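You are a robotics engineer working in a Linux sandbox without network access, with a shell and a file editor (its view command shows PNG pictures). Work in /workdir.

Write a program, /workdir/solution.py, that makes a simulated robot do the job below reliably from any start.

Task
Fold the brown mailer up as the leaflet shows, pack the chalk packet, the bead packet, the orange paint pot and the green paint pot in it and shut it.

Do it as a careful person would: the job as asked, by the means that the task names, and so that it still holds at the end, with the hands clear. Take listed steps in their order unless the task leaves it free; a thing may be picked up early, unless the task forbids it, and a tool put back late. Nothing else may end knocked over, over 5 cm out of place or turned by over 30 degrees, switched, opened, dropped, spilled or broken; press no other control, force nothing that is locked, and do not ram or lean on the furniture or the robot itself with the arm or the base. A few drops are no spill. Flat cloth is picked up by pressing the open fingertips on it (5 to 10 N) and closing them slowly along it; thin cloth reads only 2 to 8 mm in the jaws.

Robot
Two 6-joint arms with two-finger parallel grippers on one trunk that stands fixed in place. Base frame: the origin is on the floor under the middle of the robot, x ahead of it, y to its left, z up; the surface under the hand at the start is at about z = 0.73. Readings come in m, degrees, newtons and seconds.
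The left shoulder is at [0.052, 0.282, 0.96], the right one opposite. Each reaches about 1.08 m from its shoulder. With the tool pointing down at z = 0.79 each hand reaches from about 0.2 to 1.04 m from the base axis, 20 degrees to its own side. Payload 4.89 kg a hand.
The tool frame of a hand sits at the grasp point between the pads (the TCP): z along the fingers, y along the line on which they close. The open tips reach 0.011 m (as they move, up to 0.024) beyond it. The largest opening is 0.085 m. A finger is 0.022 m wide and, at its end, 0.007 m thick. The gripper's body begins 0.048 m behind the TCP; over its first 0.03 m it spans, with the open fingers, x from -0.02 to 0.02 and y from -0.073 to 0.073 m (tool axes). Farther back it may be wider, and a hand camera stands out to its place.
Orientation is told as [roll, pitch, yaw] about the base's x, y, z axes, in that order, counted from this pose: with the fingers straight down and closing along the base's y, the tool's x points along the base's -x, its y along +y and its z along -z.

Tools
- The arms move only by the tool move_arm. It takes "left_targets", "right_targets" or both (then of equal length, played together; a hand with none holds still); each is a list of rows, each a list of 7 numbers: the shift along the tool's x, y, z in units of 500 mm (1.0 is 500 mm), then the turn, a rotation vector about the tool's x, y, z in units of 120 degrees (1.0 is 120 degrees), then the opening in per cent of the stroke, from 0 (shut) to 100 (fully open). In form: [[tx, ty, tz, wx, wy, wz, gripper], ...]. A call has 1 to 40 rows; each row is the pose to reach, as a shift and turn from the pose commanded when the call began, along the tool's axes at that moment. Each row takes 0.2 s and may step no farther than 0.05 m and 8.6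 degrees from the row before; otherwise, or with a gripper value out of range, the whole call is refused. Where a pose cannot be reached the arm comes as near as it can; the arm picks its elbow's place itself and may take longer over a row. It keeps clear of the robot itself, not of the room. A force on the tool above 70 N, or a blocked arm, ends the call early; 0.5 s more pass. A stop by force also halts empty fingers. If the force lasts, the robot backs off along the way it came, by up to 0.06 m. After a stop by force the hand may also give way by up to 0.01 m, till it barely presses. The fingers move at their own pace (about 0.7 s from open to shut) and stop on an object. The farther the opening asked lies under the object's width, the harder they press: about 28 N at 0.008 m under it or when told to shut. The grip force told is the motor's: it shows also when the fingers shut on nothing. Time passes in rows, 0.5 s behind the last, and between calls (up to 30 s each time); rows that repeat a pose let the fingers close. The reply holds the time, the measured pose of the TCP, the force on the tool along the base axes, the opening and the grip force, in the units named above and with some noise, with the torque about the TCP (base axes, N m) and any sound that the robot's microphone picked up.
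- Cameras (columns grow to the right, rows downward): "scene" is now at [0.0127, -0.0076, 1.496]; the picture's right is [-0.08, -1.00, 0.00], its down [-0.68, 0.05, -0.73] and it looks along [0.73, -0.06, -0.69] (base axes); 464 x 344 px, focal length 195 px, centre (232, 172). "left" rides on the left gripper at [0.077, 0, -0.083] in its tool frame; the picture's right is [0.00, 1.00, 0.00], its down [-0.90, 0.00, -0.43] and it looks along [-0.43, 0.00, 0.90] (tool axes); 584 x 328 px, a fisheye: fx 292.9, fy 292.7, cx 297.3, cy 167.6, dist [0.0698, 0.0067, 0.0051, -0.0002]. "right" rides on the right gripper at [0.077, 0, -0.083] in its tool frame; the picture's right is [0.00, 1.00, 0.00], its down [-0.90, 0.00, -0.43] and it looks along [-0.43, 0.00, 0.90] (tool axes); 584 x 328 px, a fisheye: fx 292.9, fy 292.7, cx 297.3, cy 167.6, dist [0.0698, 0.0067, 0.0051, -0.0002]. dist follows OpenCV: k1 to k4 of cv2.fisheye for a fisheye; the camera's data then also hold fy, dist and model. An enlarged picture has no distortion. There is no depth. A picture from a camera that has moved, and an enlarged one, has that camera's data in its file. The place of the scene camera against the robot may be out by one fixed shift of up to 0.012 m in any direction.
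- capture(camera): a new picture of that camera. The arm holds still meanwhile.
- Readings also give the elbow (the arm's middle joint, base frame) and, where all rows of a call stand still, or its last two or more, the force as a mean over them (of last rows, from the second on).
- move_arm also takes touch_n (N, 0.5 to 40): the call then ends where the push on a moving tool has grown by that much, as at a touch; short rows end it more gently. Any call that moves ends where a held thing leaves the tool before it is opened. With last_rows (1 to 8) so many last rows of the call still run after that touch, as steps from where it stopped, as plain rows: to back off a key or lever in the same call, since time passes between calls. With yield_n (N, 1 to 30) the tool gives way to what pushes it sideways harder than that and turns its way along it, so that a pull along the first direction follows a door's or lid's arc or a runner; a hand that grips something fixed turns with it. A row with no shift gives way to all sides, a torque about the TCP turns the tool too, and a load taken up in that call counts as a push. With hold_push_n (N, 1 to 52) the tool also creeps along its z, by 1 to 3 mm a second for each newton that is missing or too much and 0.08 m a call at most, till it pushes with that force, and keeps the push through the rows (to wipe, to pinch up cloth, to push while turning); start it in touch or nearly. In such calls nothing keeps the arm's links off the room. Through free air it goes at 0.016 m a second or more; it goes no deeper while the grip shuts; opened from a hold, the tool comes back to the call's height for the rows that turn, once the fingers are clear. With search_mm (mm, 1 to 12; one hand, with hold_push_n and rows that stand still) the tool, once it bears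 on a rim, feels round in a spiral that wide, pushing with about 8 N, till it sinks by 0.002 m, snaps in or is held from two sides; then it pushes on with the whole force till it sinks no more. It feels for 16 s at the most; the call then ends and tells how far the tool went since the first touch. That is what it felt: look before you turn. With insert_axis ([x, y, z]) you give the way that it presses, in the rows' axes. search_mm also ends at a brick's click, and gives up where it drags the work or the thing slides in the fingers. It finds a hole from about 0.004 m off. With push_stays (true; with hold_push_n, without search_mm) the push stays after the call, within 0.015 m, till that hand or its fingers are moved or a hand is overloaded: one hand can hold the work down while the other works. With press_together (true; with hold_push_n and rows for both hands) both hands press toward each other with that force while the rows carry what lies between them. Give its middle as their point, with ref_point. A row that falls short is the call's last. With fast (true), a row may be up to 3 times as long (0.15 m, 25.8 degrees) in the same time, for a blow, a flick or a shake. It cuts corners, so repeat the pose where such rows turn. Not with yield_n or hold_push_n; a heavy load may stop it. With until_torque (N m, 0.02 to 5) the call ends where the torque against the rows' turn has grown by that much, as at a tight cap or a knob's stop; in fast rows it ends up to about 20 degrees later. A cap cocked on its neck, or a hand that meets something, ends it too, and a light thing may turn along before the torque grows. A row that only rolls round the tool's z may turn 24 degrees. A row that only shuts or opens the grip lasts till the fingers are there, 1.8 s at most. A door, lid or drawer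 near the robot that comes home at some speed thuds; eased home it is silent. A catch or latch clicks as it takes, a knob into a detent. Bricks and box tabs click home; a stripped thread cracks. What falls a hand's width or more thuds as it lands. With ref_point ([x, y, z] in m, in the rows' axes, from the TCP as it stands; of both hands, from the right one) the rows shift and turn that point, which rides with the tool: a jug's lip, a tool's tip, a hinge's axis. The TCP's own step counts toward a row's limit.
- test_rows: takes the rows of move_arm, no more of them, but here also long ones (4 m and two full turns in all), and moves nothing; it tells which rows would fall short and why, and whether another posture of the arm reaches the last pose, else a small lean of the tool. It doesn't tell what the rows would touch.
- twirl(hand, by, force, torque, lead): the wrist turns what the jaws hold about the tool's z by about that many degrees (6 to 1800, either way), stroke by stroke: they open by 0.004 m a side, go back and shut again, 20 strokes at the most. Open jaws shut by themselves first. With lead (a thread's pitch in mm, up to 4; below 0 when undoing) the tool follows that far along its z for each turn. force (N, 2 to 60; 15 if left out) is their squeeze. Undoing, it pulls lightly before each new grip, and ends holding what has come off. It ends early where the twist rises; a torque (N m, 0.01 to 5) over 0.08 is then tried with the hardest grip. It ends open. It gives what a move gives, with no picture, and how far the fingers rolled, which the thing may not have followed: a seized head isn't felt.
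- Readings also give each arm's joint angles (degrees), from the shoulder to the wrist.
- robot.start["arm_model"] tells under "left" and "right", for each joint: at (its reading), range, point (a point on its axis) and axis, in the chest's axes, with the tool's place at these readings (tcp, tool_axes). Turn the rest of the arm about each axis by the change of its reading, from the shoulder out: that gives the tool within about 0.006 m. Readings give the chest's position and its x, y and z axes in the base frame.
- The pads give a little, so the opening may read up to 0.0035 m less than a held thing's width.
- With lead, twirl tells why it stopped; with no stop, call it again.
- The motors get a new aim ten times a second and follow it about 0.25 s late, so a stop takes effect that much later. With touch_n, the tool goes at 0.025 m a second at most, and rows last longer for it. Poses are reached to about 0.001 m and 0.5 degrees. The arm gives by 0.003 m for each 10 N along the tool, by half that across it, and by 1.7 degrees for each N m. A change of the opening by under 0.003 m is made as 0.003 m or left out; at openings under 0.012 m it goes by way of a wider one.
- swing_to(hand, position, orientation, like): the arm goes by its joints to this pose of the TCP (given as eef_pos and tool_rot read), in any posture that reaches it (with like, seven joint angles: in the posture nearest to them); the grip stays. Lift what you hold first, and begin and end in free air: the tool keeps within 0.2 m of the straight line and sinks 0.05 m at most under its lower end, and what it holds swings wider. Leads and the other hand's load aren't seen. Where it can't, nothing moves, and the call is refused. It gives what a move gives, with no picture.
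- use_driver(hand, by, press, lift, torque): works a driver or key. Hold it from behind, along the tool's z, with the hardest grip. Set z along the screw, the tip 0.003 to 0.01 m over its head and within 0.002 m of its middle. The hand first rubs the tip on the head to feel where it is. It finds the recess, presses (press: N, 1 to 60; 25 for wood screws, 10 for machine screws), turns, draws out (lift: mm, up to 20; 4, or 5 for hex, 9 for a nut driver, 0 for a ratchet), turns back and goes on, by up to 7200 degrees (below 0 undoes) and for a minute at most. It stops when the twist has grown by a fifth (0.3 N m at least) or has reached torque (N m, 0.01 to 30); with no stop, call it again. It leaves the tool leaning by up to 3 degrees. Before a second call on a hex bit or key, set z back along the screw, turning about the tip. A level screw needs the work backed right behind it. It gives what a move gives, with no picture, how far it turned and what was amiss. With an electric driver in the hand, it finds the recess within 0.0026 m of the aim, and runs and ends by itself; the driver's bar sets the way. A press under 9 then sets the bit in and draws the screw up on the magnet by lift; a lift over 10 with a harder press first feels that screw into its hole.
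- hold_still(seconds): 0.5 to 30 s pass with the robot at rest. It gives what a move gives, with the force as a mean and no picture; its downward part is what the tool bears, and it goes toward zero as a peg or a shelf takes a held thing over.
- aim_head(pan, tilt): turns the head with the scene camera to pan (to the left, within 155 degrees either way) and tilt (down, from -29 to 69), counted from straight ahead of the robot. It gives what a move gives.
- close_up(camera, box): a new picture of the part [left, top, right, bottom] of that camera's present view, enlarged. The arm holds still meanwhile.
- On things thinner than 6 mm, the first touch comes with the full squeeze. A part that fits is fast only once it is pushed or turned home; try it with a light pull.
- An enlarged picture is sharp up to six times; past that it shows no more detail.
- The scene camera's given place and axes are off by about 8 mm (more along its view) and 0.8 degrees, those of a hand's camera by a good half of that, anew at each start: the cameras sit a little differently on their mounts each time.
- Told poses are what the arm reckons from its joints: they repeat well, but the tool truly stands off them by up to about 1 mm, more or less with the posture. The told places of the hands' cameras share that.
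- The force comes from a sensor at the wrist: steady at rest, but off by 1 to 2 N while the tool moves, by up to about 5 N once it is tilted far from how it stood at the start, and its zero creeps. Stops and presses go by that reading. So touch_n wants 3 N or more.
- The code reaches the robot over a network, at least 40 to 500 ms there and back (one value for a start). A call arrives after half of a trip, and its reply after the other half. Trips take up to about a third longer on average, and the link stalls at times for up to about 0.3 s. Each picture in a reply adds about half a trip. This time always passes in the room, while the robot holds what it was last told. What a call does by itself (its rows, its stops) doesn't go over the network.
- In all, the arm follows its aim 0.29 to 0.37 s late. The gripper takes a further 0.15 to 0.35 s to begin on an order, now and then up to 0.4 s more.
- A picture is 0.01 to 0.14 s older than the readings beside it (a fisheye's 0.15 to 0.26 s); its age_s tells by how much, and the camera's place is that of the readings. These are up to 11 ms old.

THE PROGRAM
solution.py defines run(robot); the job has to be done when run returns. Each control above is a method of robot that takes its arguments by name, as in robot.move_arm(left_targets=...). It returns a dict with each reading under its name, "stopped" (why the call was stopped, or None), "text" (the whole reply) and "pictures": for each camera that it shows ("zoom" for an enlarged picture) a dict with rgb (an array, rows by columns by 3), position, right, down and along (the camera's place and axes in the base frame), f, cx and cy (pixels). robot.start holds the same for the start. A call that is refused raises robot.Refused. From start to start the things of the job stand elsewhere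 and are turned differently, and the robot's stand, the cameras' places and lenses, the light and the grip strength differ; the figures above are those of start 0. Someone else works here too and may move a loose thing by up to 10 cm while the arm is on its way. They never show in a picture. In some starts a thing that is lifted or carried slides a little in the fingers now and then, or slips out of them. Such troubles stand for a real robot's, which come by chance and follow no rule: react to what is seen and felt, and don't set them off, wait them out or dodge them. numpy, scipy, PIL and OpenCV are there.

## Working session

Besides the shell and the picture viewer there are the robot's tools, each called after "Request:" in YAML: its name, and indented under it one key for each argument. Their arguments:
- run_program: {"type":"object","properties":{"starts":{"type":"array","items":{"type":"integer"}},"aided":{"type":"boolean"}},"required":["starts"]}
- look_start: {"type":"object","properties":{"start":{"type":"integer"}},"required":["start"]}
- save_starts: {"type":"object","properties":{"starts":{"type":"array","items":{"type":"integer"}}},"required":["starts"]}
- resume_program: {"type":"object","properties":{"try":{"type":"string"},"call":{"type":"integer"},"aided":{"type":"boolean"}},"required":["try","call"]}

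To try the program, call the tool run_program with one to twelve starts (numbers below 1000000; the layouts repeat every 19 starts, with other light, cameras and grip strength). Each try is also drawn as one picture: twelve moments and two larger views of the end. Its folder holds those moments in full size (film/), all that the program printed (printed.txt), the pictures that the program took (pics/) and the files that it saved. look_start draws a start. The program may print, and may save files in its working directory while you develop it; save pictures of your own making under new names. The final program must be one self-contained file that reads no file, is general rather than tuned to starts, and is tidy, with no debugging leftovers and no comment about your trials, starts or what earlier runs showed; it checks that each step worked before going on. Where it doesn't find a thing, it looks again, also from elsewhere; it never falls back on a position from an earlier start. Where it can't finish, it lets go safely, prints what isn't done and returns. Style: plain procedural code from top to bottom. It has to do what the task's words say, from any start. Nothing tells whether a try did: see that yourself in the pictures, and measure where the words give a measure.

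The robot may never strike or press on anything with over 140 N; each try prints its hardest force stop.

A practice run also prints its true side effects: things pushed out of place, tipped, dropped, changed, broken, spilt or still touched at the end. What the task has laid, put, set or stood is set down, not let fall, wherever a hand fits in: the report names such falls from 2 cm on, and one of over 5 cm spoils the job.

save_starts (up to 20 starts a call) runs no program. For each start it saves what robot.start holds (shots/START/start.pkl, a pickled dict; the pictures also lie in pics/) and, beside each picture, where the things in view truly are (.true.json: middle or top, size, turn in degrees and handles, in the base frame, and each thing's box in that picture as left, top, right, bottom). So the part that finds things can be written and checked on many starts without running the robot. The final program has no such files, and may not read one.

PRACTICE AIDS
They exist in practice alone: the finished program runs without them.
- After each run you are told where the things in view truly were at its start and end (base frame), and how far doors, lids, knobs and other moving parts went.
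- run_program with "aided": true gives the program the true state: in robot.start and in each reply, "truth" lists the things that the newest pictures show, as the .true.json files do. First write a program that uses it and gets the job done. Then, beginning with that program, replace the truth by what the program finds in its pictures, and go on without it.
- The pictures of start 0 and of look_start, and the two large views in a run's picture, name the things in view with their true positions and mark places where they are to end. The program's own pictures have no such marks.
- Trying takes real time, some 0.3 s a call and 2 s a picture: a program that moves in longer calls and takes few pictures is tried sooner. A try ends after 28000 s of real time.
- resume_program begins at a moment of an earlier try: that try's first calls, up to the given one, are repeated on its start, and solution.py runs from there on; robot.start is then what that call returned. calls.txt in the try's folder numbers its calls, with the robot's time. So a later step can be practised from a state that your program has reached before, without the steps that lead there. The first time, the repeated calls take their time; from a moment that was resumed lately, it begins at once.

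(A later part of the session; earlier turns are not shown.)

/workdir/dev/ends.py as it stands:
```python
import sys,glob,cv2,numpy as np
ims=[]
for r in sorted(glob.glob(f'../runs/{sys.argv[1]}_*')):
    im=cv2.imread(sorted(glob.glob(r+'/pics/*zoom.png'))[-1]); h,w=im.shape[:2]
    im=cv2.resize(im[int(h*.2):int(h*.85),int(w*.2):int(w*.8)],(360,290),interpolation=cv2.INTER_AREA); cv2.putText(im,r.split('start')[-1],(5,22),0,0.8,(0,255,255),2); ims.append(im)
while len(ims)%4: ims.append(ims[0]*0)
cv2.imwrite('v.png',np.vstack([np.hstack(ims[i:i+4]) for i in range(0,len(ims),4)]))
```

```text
truly, at the end (base frame, m): brown mailer middle [0.669, 0.24, 0.731], turned -89.0 degrees; chalk packet middle [0.675, 0.296, 0.743], turned 91.0 degrees; brown mailer inside top [0.673, 0.24, 0.733], turned -89.0 degrees; bead packet middle [0.674, 0.183, 0.744], turned 89.0 degrees; orange paint pot middle [0.697, 0.239, 0.745], turned 147.0 degrees; green paint pot middle [0.649, 0.24, 0.745], turned 144.0 degrees; brown mailer left wall top middle [0.668, 0.328, 0.797], turned to 79.0 degrees (shut 90.0, open 0.0); brown mailer left front ear middle [0.635, 0.327, 0.763], turned to 89.5 degrees (shut 90.0, open 0.0); brown mailer left outer wall middle [0.668, 0.331, 0.764], turned to 89.7 degrees (shut 90.0, open 0.0); brown mailer left lid wing middle [0.668, 0.32, 0.77], turned to 89.0 degrees (shut 90.0, open 0.0); brown mailer left inner wall middle [0.668, 0.324, 0.766], turned to 100.3 degrees (shut 90.0, open 0.0); brown mailer left back ear middle [0.7, 0.328, 0.762], turned to 89.5 degrees (shut 90.0, open 0.0); brown mailer front wall middle [0.609, 0.239, 0.764], turned to 89.3 degrees (shut 90.0, open 0.0); brown mailer tuck flap middle [0.612, 0.24, 0.763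], turned to 88.4 degrees (shut 90.0, open 0.0); brown mailer lid middle [0.669, 0.24, 0.794], turned to 91.2 degrees (shut 90.0, open 0.0)
truly, parts that move: brown mailer left back ear turns from 90 (shut) to 0 (open) degrees: 0 at the start, -70 to 147.7 on the way, 89.5 at the end; brown mailer back wall turns from 90 (shut) to 0 (open) degrees: -0 at the start, -0 to 160.3 on the way, 91.1 at the end; brown mailer left outer wall turns from 90 (shut) to 0 (open) degrees: -0 at the start, -0.1 to 90.5 on the way, 89.7 at the end; brown mailer left lid wing turns from 90 (shut) to 0 (open) degrees: 0 at the start, 0 to 91.4 on the way, 89 at the end; brown mailer left wall top turns from 90 (shut) to 0 (open) degrees: 0 at the start, -3.3 to 80.8 on the way, 79 at the end; brown mailer lid turns from 90 (shut) to 0 (open) degrees: -0 at the start, -52.8 to 91.4 on the way, 91.2 at the end; brown mailer left inner wall turns from 90 (shut) to 0 (open) degrees: 0 at the start, 0 to 125.2 on the way, 100.3 at the end; brown mailer left front ear turns from 90 (shut) to 0 (open) degrees: -0 at the start, -77.3 to 151.1 on the way, 89.5 at the end
The mailer is folded, packed and shut.

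start 126: the program ran to its end; ended at 765 s after 335 calls; force stops 0; side effects: none; picture: runs/072_start126/film.png
truly, at the start (base frame, m): brown mailer middle [0.705, 0.172, 0.731], turned -117.0 degrees; chalk packet middle [0.798, -0.174, 0.744], turned 86.0 degrees; brown mailer inside top [0.709, 0.17, 0.733], turned -117.0 degrees; bead packet middle [0.804, -0.103, 0.745], turned 86.0 degrees; orange paint pot middle [0.905, -0.183, 0.746], turned 86.0 degrees; green paint pot middle [0.911, -0.111, 0.746], turned 86.0 degrees; brown mailer right front ear middle [0.574, 0.112, 0.731], turned to -0.0 degrees (shut 90.0, open 0.0); brown mailer front wall middle [0.624, 0.214, 0.731], turned to 0.0 degrees (shut 90.0, open 0.0); brown mailer right outer wall middle [0.649, 0.062, 0.731], turned to -0.0 degrees (shut 90.0, open 0.0); goods tray middle [0.836, -0.141, 0.736], turned 86.0 degrees; brown mailer left front ear middle [0.677, 0.314, 0.731], turned to -0.0 degrees (shut 90.0, open 0.0); brown mailer right wall top middle [0.633, 0.03, 0.731], turned to 0.0 degrees (shut 90.0, open 0.0); brown mailer right inner wall middle [0.617, -0.001, 0.731], turned to 0.0 degrees (shut 90.0, open 0.0); brown mailer left outer wall middle [0.762, 0.282, 0.731], turned to -0.0 degrees (shut 90.0, open 0.0); brown mailer right back ear middle [0.734, 0.03, 0.731], turned to 0.0 degrees (shut 90.0, open 0.0); brown mailer back wall middle [0.787, 0.131, 0.731], turned to -0.0 degrees (shut 90.0, open 0.0)
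truly, at the end (base frame, m): brown mailer middle [0.68, 0.209, 0.731], turned -89.0 degrees; chalk packet middle [0.685, 0.262, 0.743], turned 91.0 degrees; brown mailer inside top [0.684, 0.209, 0.733], turned -89.0 degrees; bead packet middle [0.685, 0.154, 0.744], turned 90.0 degrees; orange paint pot middle [0.715, 0.209, 0.745], turned 70.0 degrees; green paint pot middle [0.665, 0.208, 0.745], turned 65.0 degrees; brown mailer left wall top middle [0.679, 0.296, 0.797], turned to 79.4 degrees (shut 90.0, open 0.0); brown mailer left front ear middle [0.646, 0.296, 0.763], turned to 89.5 degrees (shut 90.0, open 0.0); brown mailer left outer wall middle [0.679, 0.3, 0.764], turned to 89.7 degrees (shut 90.0, open 0.0); brown mailer left inner wall middle [0.679, 0.293, 0.766], turned to 100.0 degrees (shut 90.0, open 0.0); brown mailer left lid wing middle [0.68, 0.289, 0.77], turned to 89.0 degrees (shut 90.0, open 0.0); brown mailer left back ear middle [0.711, 0.297, 0.762], turned to 89.5 degrees (shut 90.0, open 0.0); brown mailer front wall middle [0.621, 0.208, 0.764], turned to 89.3 degrees (shut 90.0, open 0.0); brown mailer tuck flap middle [0.624, 0.208, 0.763], turned to 88.3 degrees (shut 90.0, open 0.0); brown mailer lid middle [0.681, 0.209, 0.794], turned to 91.3 degrees (shut 90.0, open 0.0)
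truly, parts that move: brown mailer right front ear turns from 90 (shut) to 0 (open) degrees: -0 at the start, -77.2 to 145.4 on the way, 89.5 at the end; brown mailer front wall turns from 90 (shut) to 0 (open) degrees: 0 at the start, 0 to 160.9 on the way, 89.3 at the end; brown mailer right outer wall turns from 90 (shut) to 0 (open) degrees: -0 at the start, -0.1 to 90.4 on the way, 89.7 at the end; brown mailer left front ear turns from 90 (shut) to 0 (open) degrees: -0 at the start, -77.2 to 148.8 on the way, 89.5 at the end; brown mailer right wall top turns from 90 (shut) to 0 (open) degrees: 0 at the start, -3.1 to 80 on the way, 78 at the end; brown mailer right inner wall turns from 90 (shut) to 0 (open) degrees: 0 at the start, 0 to 122.7 on the way, 100.9 at the end; brown mailer left outer wall turns from 90 (shut) to 0 (open) degrees: -0 at the start, -0.1 to 90.5 on the way, 89.7 at the end; brown mailer right back ear turns from 90 (shut) to 0 (open) degrees: 0 at the start, -71.1 to 148.1 on the way, 89.5 at the end
The mailer is folded, packed and shut.

start 127: the program ran to its end; ended at 952 s after 355 calls; force stops 0; side effects: none; picture: runs/072_start127/film.png
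truly, at the start (base frame, m): brown mailer middle [0.721, 0.202, 0.731], turned -124.0 degrees; chalk packet middle [0.666, -0.164, 0.744], turned 8.0 degrees; brown mailer inside top [0.725, 0.2, 0.733], turned -124.0 degrees; bead packet middle [0.737, -0.154, 0.745], turned 8.0 degrees; orange paint pot middle [0.681, -0.27, 0.746], turned 8.0 degrees; green paint pot middle [0.752, -0.26, 0.746], turned 8.0 degrees; brown mailer right front ear middle [0.583, 0.158, 0.731], turned to -0.0 degrees (shut 90.0, open 0.0); brown mailer front wall middle [0.646, 0.253, 0.731], turned to 0.0 degrees (shut 90.0, open 0.0); goods tray middle [0.706, -0.194, 0.736], turned 8.0 degrees; brown mailer right outer wall middle [0.652, 0.1, 0.731], turned to -0.0 degrees (shut 90.0, open 0.0); brown mailer right wall top middle [0.632, 0.07, 0.731], turned to 0.0 degrees (shut 90.0, open 0.0); brown mailer right inner wall middle [0.612, 0.041, 0.731], turned to 0.0 degrees (shut 90.0, open 0.0); brown mailer left front ear middle [0.71, 0.347, 0.731], turned to -0.0 degrees (shut 90.0, open 0.0); brown mailer right back ear middle [0.732, 0.057, 0.731], turned to 0.0 degrees (shut 90.0, open 0.0); brown mailer back wall middle [0.797, 0.151, 0.731], turned to -0.0 degrees (shut 90.0, open 0.0); brown mailer left outer wall middle [0.791, 0.304, 0.731], turned to -0.0 degrees (shut 90.0, open 0.0)
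truly, at the end (base frame, m): brown mailer middle [0.691, 0.221, 0.731], turned -90.0 degrees; chalk packet middle [0.695, 0.279, 0.743], turned -90.0 degrees; brown mailer inside top [0.695, 0.221, 0.733], turned -90.0 degrees; bead packet middle [0.691, 0.167, 0.744], turned -89.0 degrees; orange paint pot middle [0.719, 0.224, 0.745], turned -13.0 degrees; green paint pot middle [0.672, 0.223, 0.745], turned -4.0 degrees; brown mailer left wall top middle [0.691, 0.309, 0.797], turned to 79.4 degrees (shut 90.0, open 0.0); brown mailer left front ear middle [0.658, 0.309, 0.763], turned to 89.5 degrees (shut 90.0, open 0.0); brown mailer left outer wall middle [0.691, 0.312, 0.764], turned to 89.7 degrees (shut 90.0, open 0.0); brown mailer left lid wing middle [0.691, 0.301, 0.77], turned to 89.1 degrees (shut 90.0, open 0.0); brown mailer left inner wall middle [0.691, 0.305, 0.766], turned to 99.9 degrees (shut 90.0, open 0.0); goods tray middle [0.706, -0.194, 0.736], turned 8.0 degrees; brown mailer front wall middle [0.631, 0.222, 0.764], turned to 89.3 degrees (shut 90.0, open 0.0); brown mailer tuck flap middle [0.634, 0.222, 0.763], turned to 88.4 degrees (shut 90.0, open 0.0); brown mailer lid middle [0.691, 0.221, 0.794], turned to 91.2 degrees (shut 90.0, open 0.0)
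truly, parts that move: brown mailer right front ear turns from 90 (shut) to 0 (open) degrees: -0 at the start, -78.3 to 151.6 on the way, 89.5 at the end; brown mailer front wall turns from 90 (shut) to 0 (open) degrees: 0 at the start, 0 to 161.3 on the way, 89.3 at the end; brown mailer right outer wall turns from 90 (shut) to 0 (open) degrees: -0 at the start, -0.1 to 90.4 on the way, 89.7 at the end; brown mailer right wall top turns from 90 (shut) to 0 (open) degrees: 0 at the start, -3.1 to 80.9 on the way, 79.1 at the end; brown mailer right inner wall turns from 90 (shut) to 0 (open) degrees: 0 at the start, 0 to 123.1 on the way, 99.9 at the end; brown mailer left front ear turns from 90 (shut) to 0 (open) degrees: -0 at the start, -78.3 to 147.6 on the way, 89.5 at the end; brown mailer right back ear turns from 90 (shut) to 0 (open) degrees: 0 at the start, -69.2 to 148.3 on the way, 89.5 at the end; brown mailer back wall turns from 90 (shut) to 0 (open) degrees: -0 at the start, -0 to 160 on the way, 91.1 at the end
pack the orange paint pot: the orange paint pot is not held by its middle
The mailer is folded, packed and shut.
```

```bash
cd /workdir/dev; python ends.py 072; grep -nE "truth|open\(|pickle|imwrite|TODO|debug" /workdir/solution.py; grep -n "#" /workdir/solution.py | head -80; for r in ../runs/07[12]_*; do echo "$r: $(tr '\n' '|' < $r/printed.txt)"; done
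```

```text
34:# For each of the goods: its breadth, length (0 if it is round) and height, as it should lie and as it lies
35:# on its side; its colour's hue, the hue's spread, the least saturation and brightness; its place in the mailer.
42:# What the program knows: the robot and its last reply, each hand's commanded pose, the mailer's place and
43:# fold angles ('box'), how far each fold may have sprung ('loose'), the corrections of the camera mounts, the
44:# map of the table, which hand holds the mailer down and what the right hand carries.
57:# ---------------------------------------------------------------- geometry
154:# ---------------------------------------------------------------- poses: (position, axes, opening)
248:# ---------------------------------------------------------------- moving
393:# ---------------------------------------------------------------- seeing
634:    feet = np.roll(things, -3, 0)  # A thing's top is seen farther off than its foot stands.
689:    saturation -= 0.09 * (hsv[..., 2] > 0.97)  # Overexposure washes a colour out.
736:# ---------------------------------------------------------------- the hands' poses at the mailer
842:# ---------------------------------------------------------------- where to work
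923:# ---------------------------------------------------------------- taking hold of flaps, carrying the mailer
1023:# ---------------------------------------------------------------- folding
1171:# ---------------------------------------------------------------- packing
1338:# ---------------------------------------------------------------- shutting
1419:# ---------------------------------------------------------------- the job
../runs/071_start130: The mailer is folded, packed and shut.|
../runs/071_start131: The mailer is folded, packed and shut.|
../runs/071_start132: The mailer is folded, packed and shut.|
../runs/071_start133: pack the bead packet: the bead packet is not held by its middle|The mailer is folded, packed and shut.|
../runs/071_start134: The mailer is folded, packed and shut.|
../runs/071_start135: The mailer is folded, packed and shut.|
../runs/071_start136: The mailer is folded, packed and shut.|
../runs/071_start137: The mailer is folded, packed and shut.|
../runs/071_start138: The mailer is folded, packed and shut.|
../runs/071_start139: The mailer is folded, packed and shut.|
../runs/071_start140: pack the chalk packet: the chalk packet is not held by its middle|The mailer is folded, packed and shut.|
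../runs/071_start141: The mailer is folded, packed and shut.|
../runs/072_start123: The mailer is folded, packed and shut.|
../runs/072_start124: The mailer is folded, packed and shut.|
../runs/072_start125: The mailer is folded, packed and shut.|
../runs/072_start126: The mailer is folded, packed and shut.|
../runs/072_start127: pack the orange paint pot: the orange paint pot is not held by its middle|The mailer is folded, packed and shut.|
../runs/072_start142: The mailer is folded, packed and shut.|
../runs/072_start143: The mailer is folded, packed and shut.|
../runs/072_start144: The mailer is folded, packed and shut.|
../runs/072_start145: pack the chalk packet: the chalk packet is not held by its middle|The mailer is folded, packed and shut.|
../runs/072_start146: The mailer is folded, packed and shut.|
../runs/072_start147: The mailer is folded, packed and shut.|
../runs/072_start148: The mailer is folded, packed and shut.|
```

View /workdir/dev/v.png

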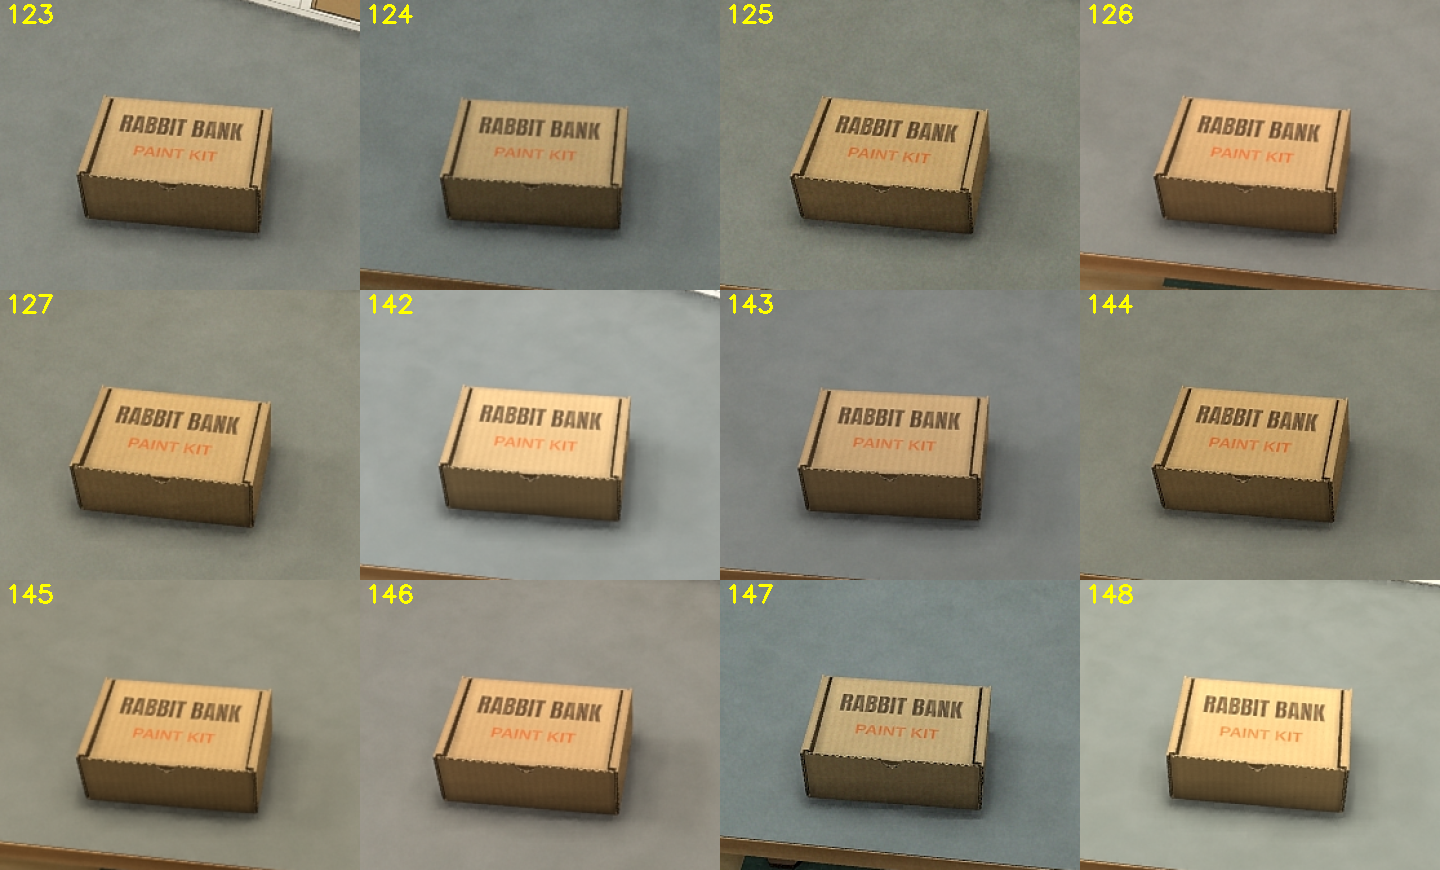

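View /workdir/runs/072_start146/film.png

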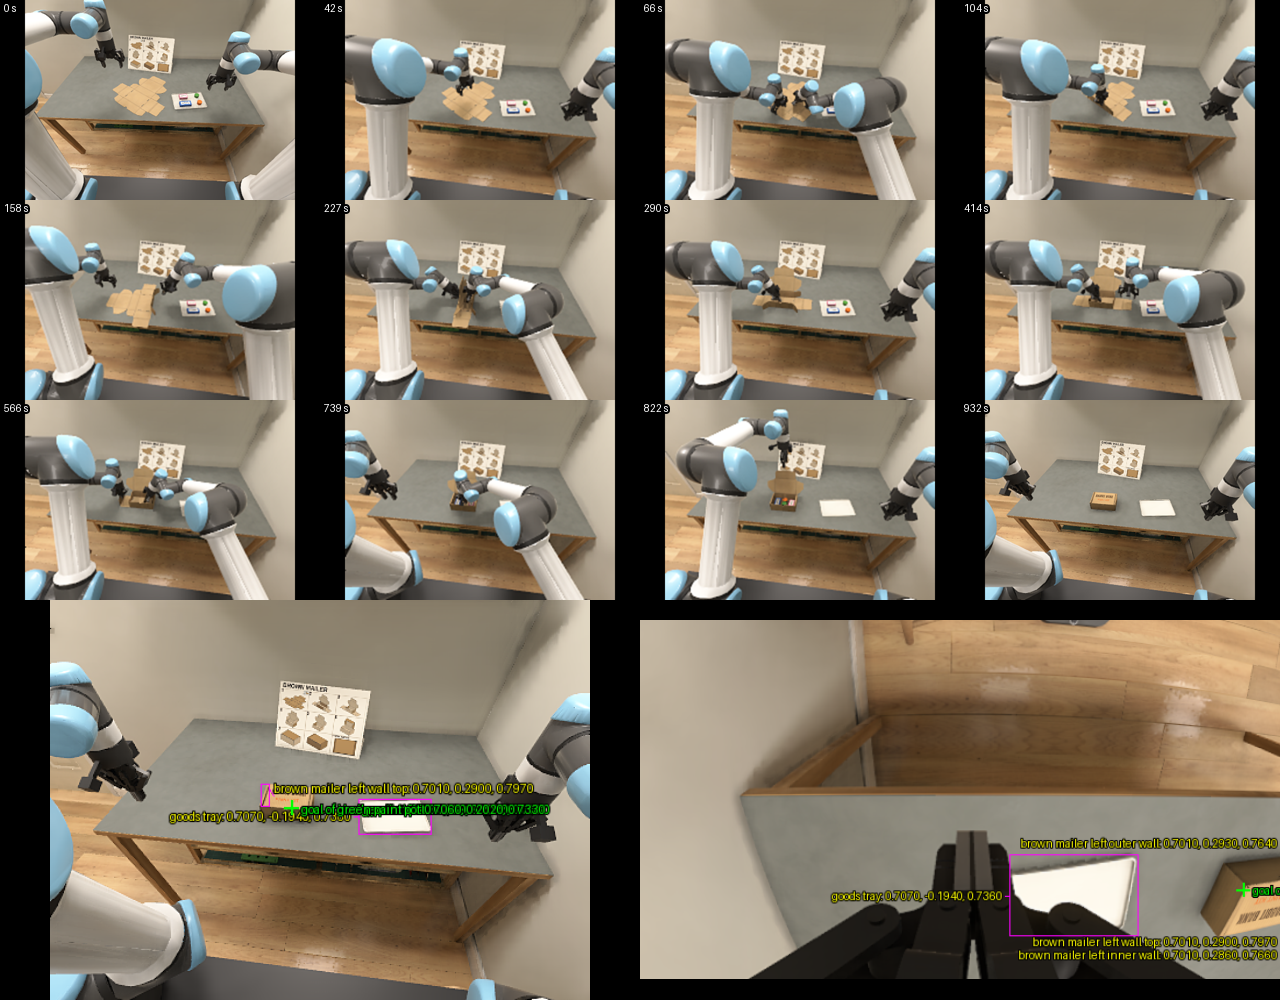

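```bash
cd /workdir/runs; for r in 071_start133 071_start140 072_start146; do echo "== $r"; ls $r; head -3 $r/calls.txt | cut -c1-200; grep -niE -B2 -A2 "force|stop|block" $r/calls.txt | cut -c1-220 | head -40; done
```

```text
== 071_start133
calls.txt
film
film.png
pics
printed.txt
solution.py
1 2.3 s move_arm
2 3.5 s aim_head
3 3.6 s capture
== 071_start140
calls.txt
film
film.png
pics
printed.txt
solution.py
1 3.0 s move_arm
2 4.5 s aim_head
3 4.8 s capture
== 072_start146
calls.txt
film
film.png
pics
printed.txt
solution.py
1 2.5 s move_arm
2 3.9 s aim_head
3 4.3 s capture
```

```bash
cd /workdir; cmp solution.py runs/072_start146/solution.py && cmp solution.py runs/071_start130/solution.py && echo "same as tried"; python -c "import ast;ast.parse(open('solution.py').read());print('parses')"; sed -n 1419,1490p solution.py
```

```text
same as tried
parses
# ---------------------------------------------------------------- the job

def let_go():
    """Put down what is held, open the fingers and take both hands away."""
    for hand in SIDE:
        adopt_measured(hand)
    if holds_goods():
        origin = S['carried']['pose']
        move(150, right=[overhead(S['pose']['right'], 130), overhead(origin, 130), backed(origin, 25)])
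        move(touch=4, right=backed(origin, -2))
    S['carried'] = S['pinned'] = None
    low = [hand for hand in SIDE if tip_height(hand) < 250]
    for hand in low:
        if width(hand) > 1.5:
            set_opening(hand, min(width(hand) + 25, 85))
    move(100, **{hand: backed(S['pose'][hand], 100 * (hand in low)) for hand in SIDE})
    park('left', 'right')


STEPS = [
    ('find the blank', survey),
    ('raise the front wall', make_room, 'walls'),
    ('fold the front wall', fold_front),
    ('raise the back wall', raise_back),
    ('fold the back wall', fold_back),
    ('fold the ears in', fold_ears),
    ('raise the right side wall', raise_side, RIGHT),
    ('turn the right side wall over', roll_side, RIGHT),
    ('latch the right side wall', latch_side, RIGHT),
    ('raise the left side wall', raise_side, LEFT),
    ('turn the left side wall over', roll_side, LEFT),
    ('latch the left side wall', latch_side, LEFT),
    ('pack the chalk packet', pack, 'chalk packet'),
    ('pack the bead packet', pack, 'bead packet'),
    ('pack the orange paint pot', pack, 'orange paint pot'),
    ('pack the green paint pot', pack, 'green paint pot'),
    ('crease the tuck flap', crease_tuck),
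    ('fold the wings in', fold_wings),
    ('tuck the flap in', tuck_in),
    ('press the lid shut', shut_lid)]


def begin(robot):
    S.update(robot=robot, reply=robot.start, clicks=0, pinned=None, carried=None, mounts={}, loose={},
             box=dict(x=750, y=150, yaw=0, front=0), zero={hand: vec(0, 0, 0) for hand in SIDE})
    S['pose'] = {hand: (*measured(hand), width(hand)) for hand in SIDE}
    S['shoulders'] = {hand: 1000 * (vec(*robot.start['arm_model'][hand]['point'][0]) + robot.start['chest position'])
                      for hand in SIDE}


def succeeds(name, step, *arguments):
    try:
        step(*arguments)
    except Failed as failure:
        print(f'{name}: {failure}')
        return False
    return True


def run(robot):
    begin(robot)
    for number, (name, step, *arguments) in enumerate(STEPS):
        for attempt in range(ATTEMPTS):
            S['attempt'] = attempt
            ready = attempt == 0 or step is survey or succeeds('look again', look)
            if ready and succeeds(name, step, *arguments):
                break
            succeeds('let go', let_go)
        else:
            print('Not done:', ', '.join(name for name, *_ in STEPS[number:]))
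            return
    print('The mailer is folded, packed and shut.')
```

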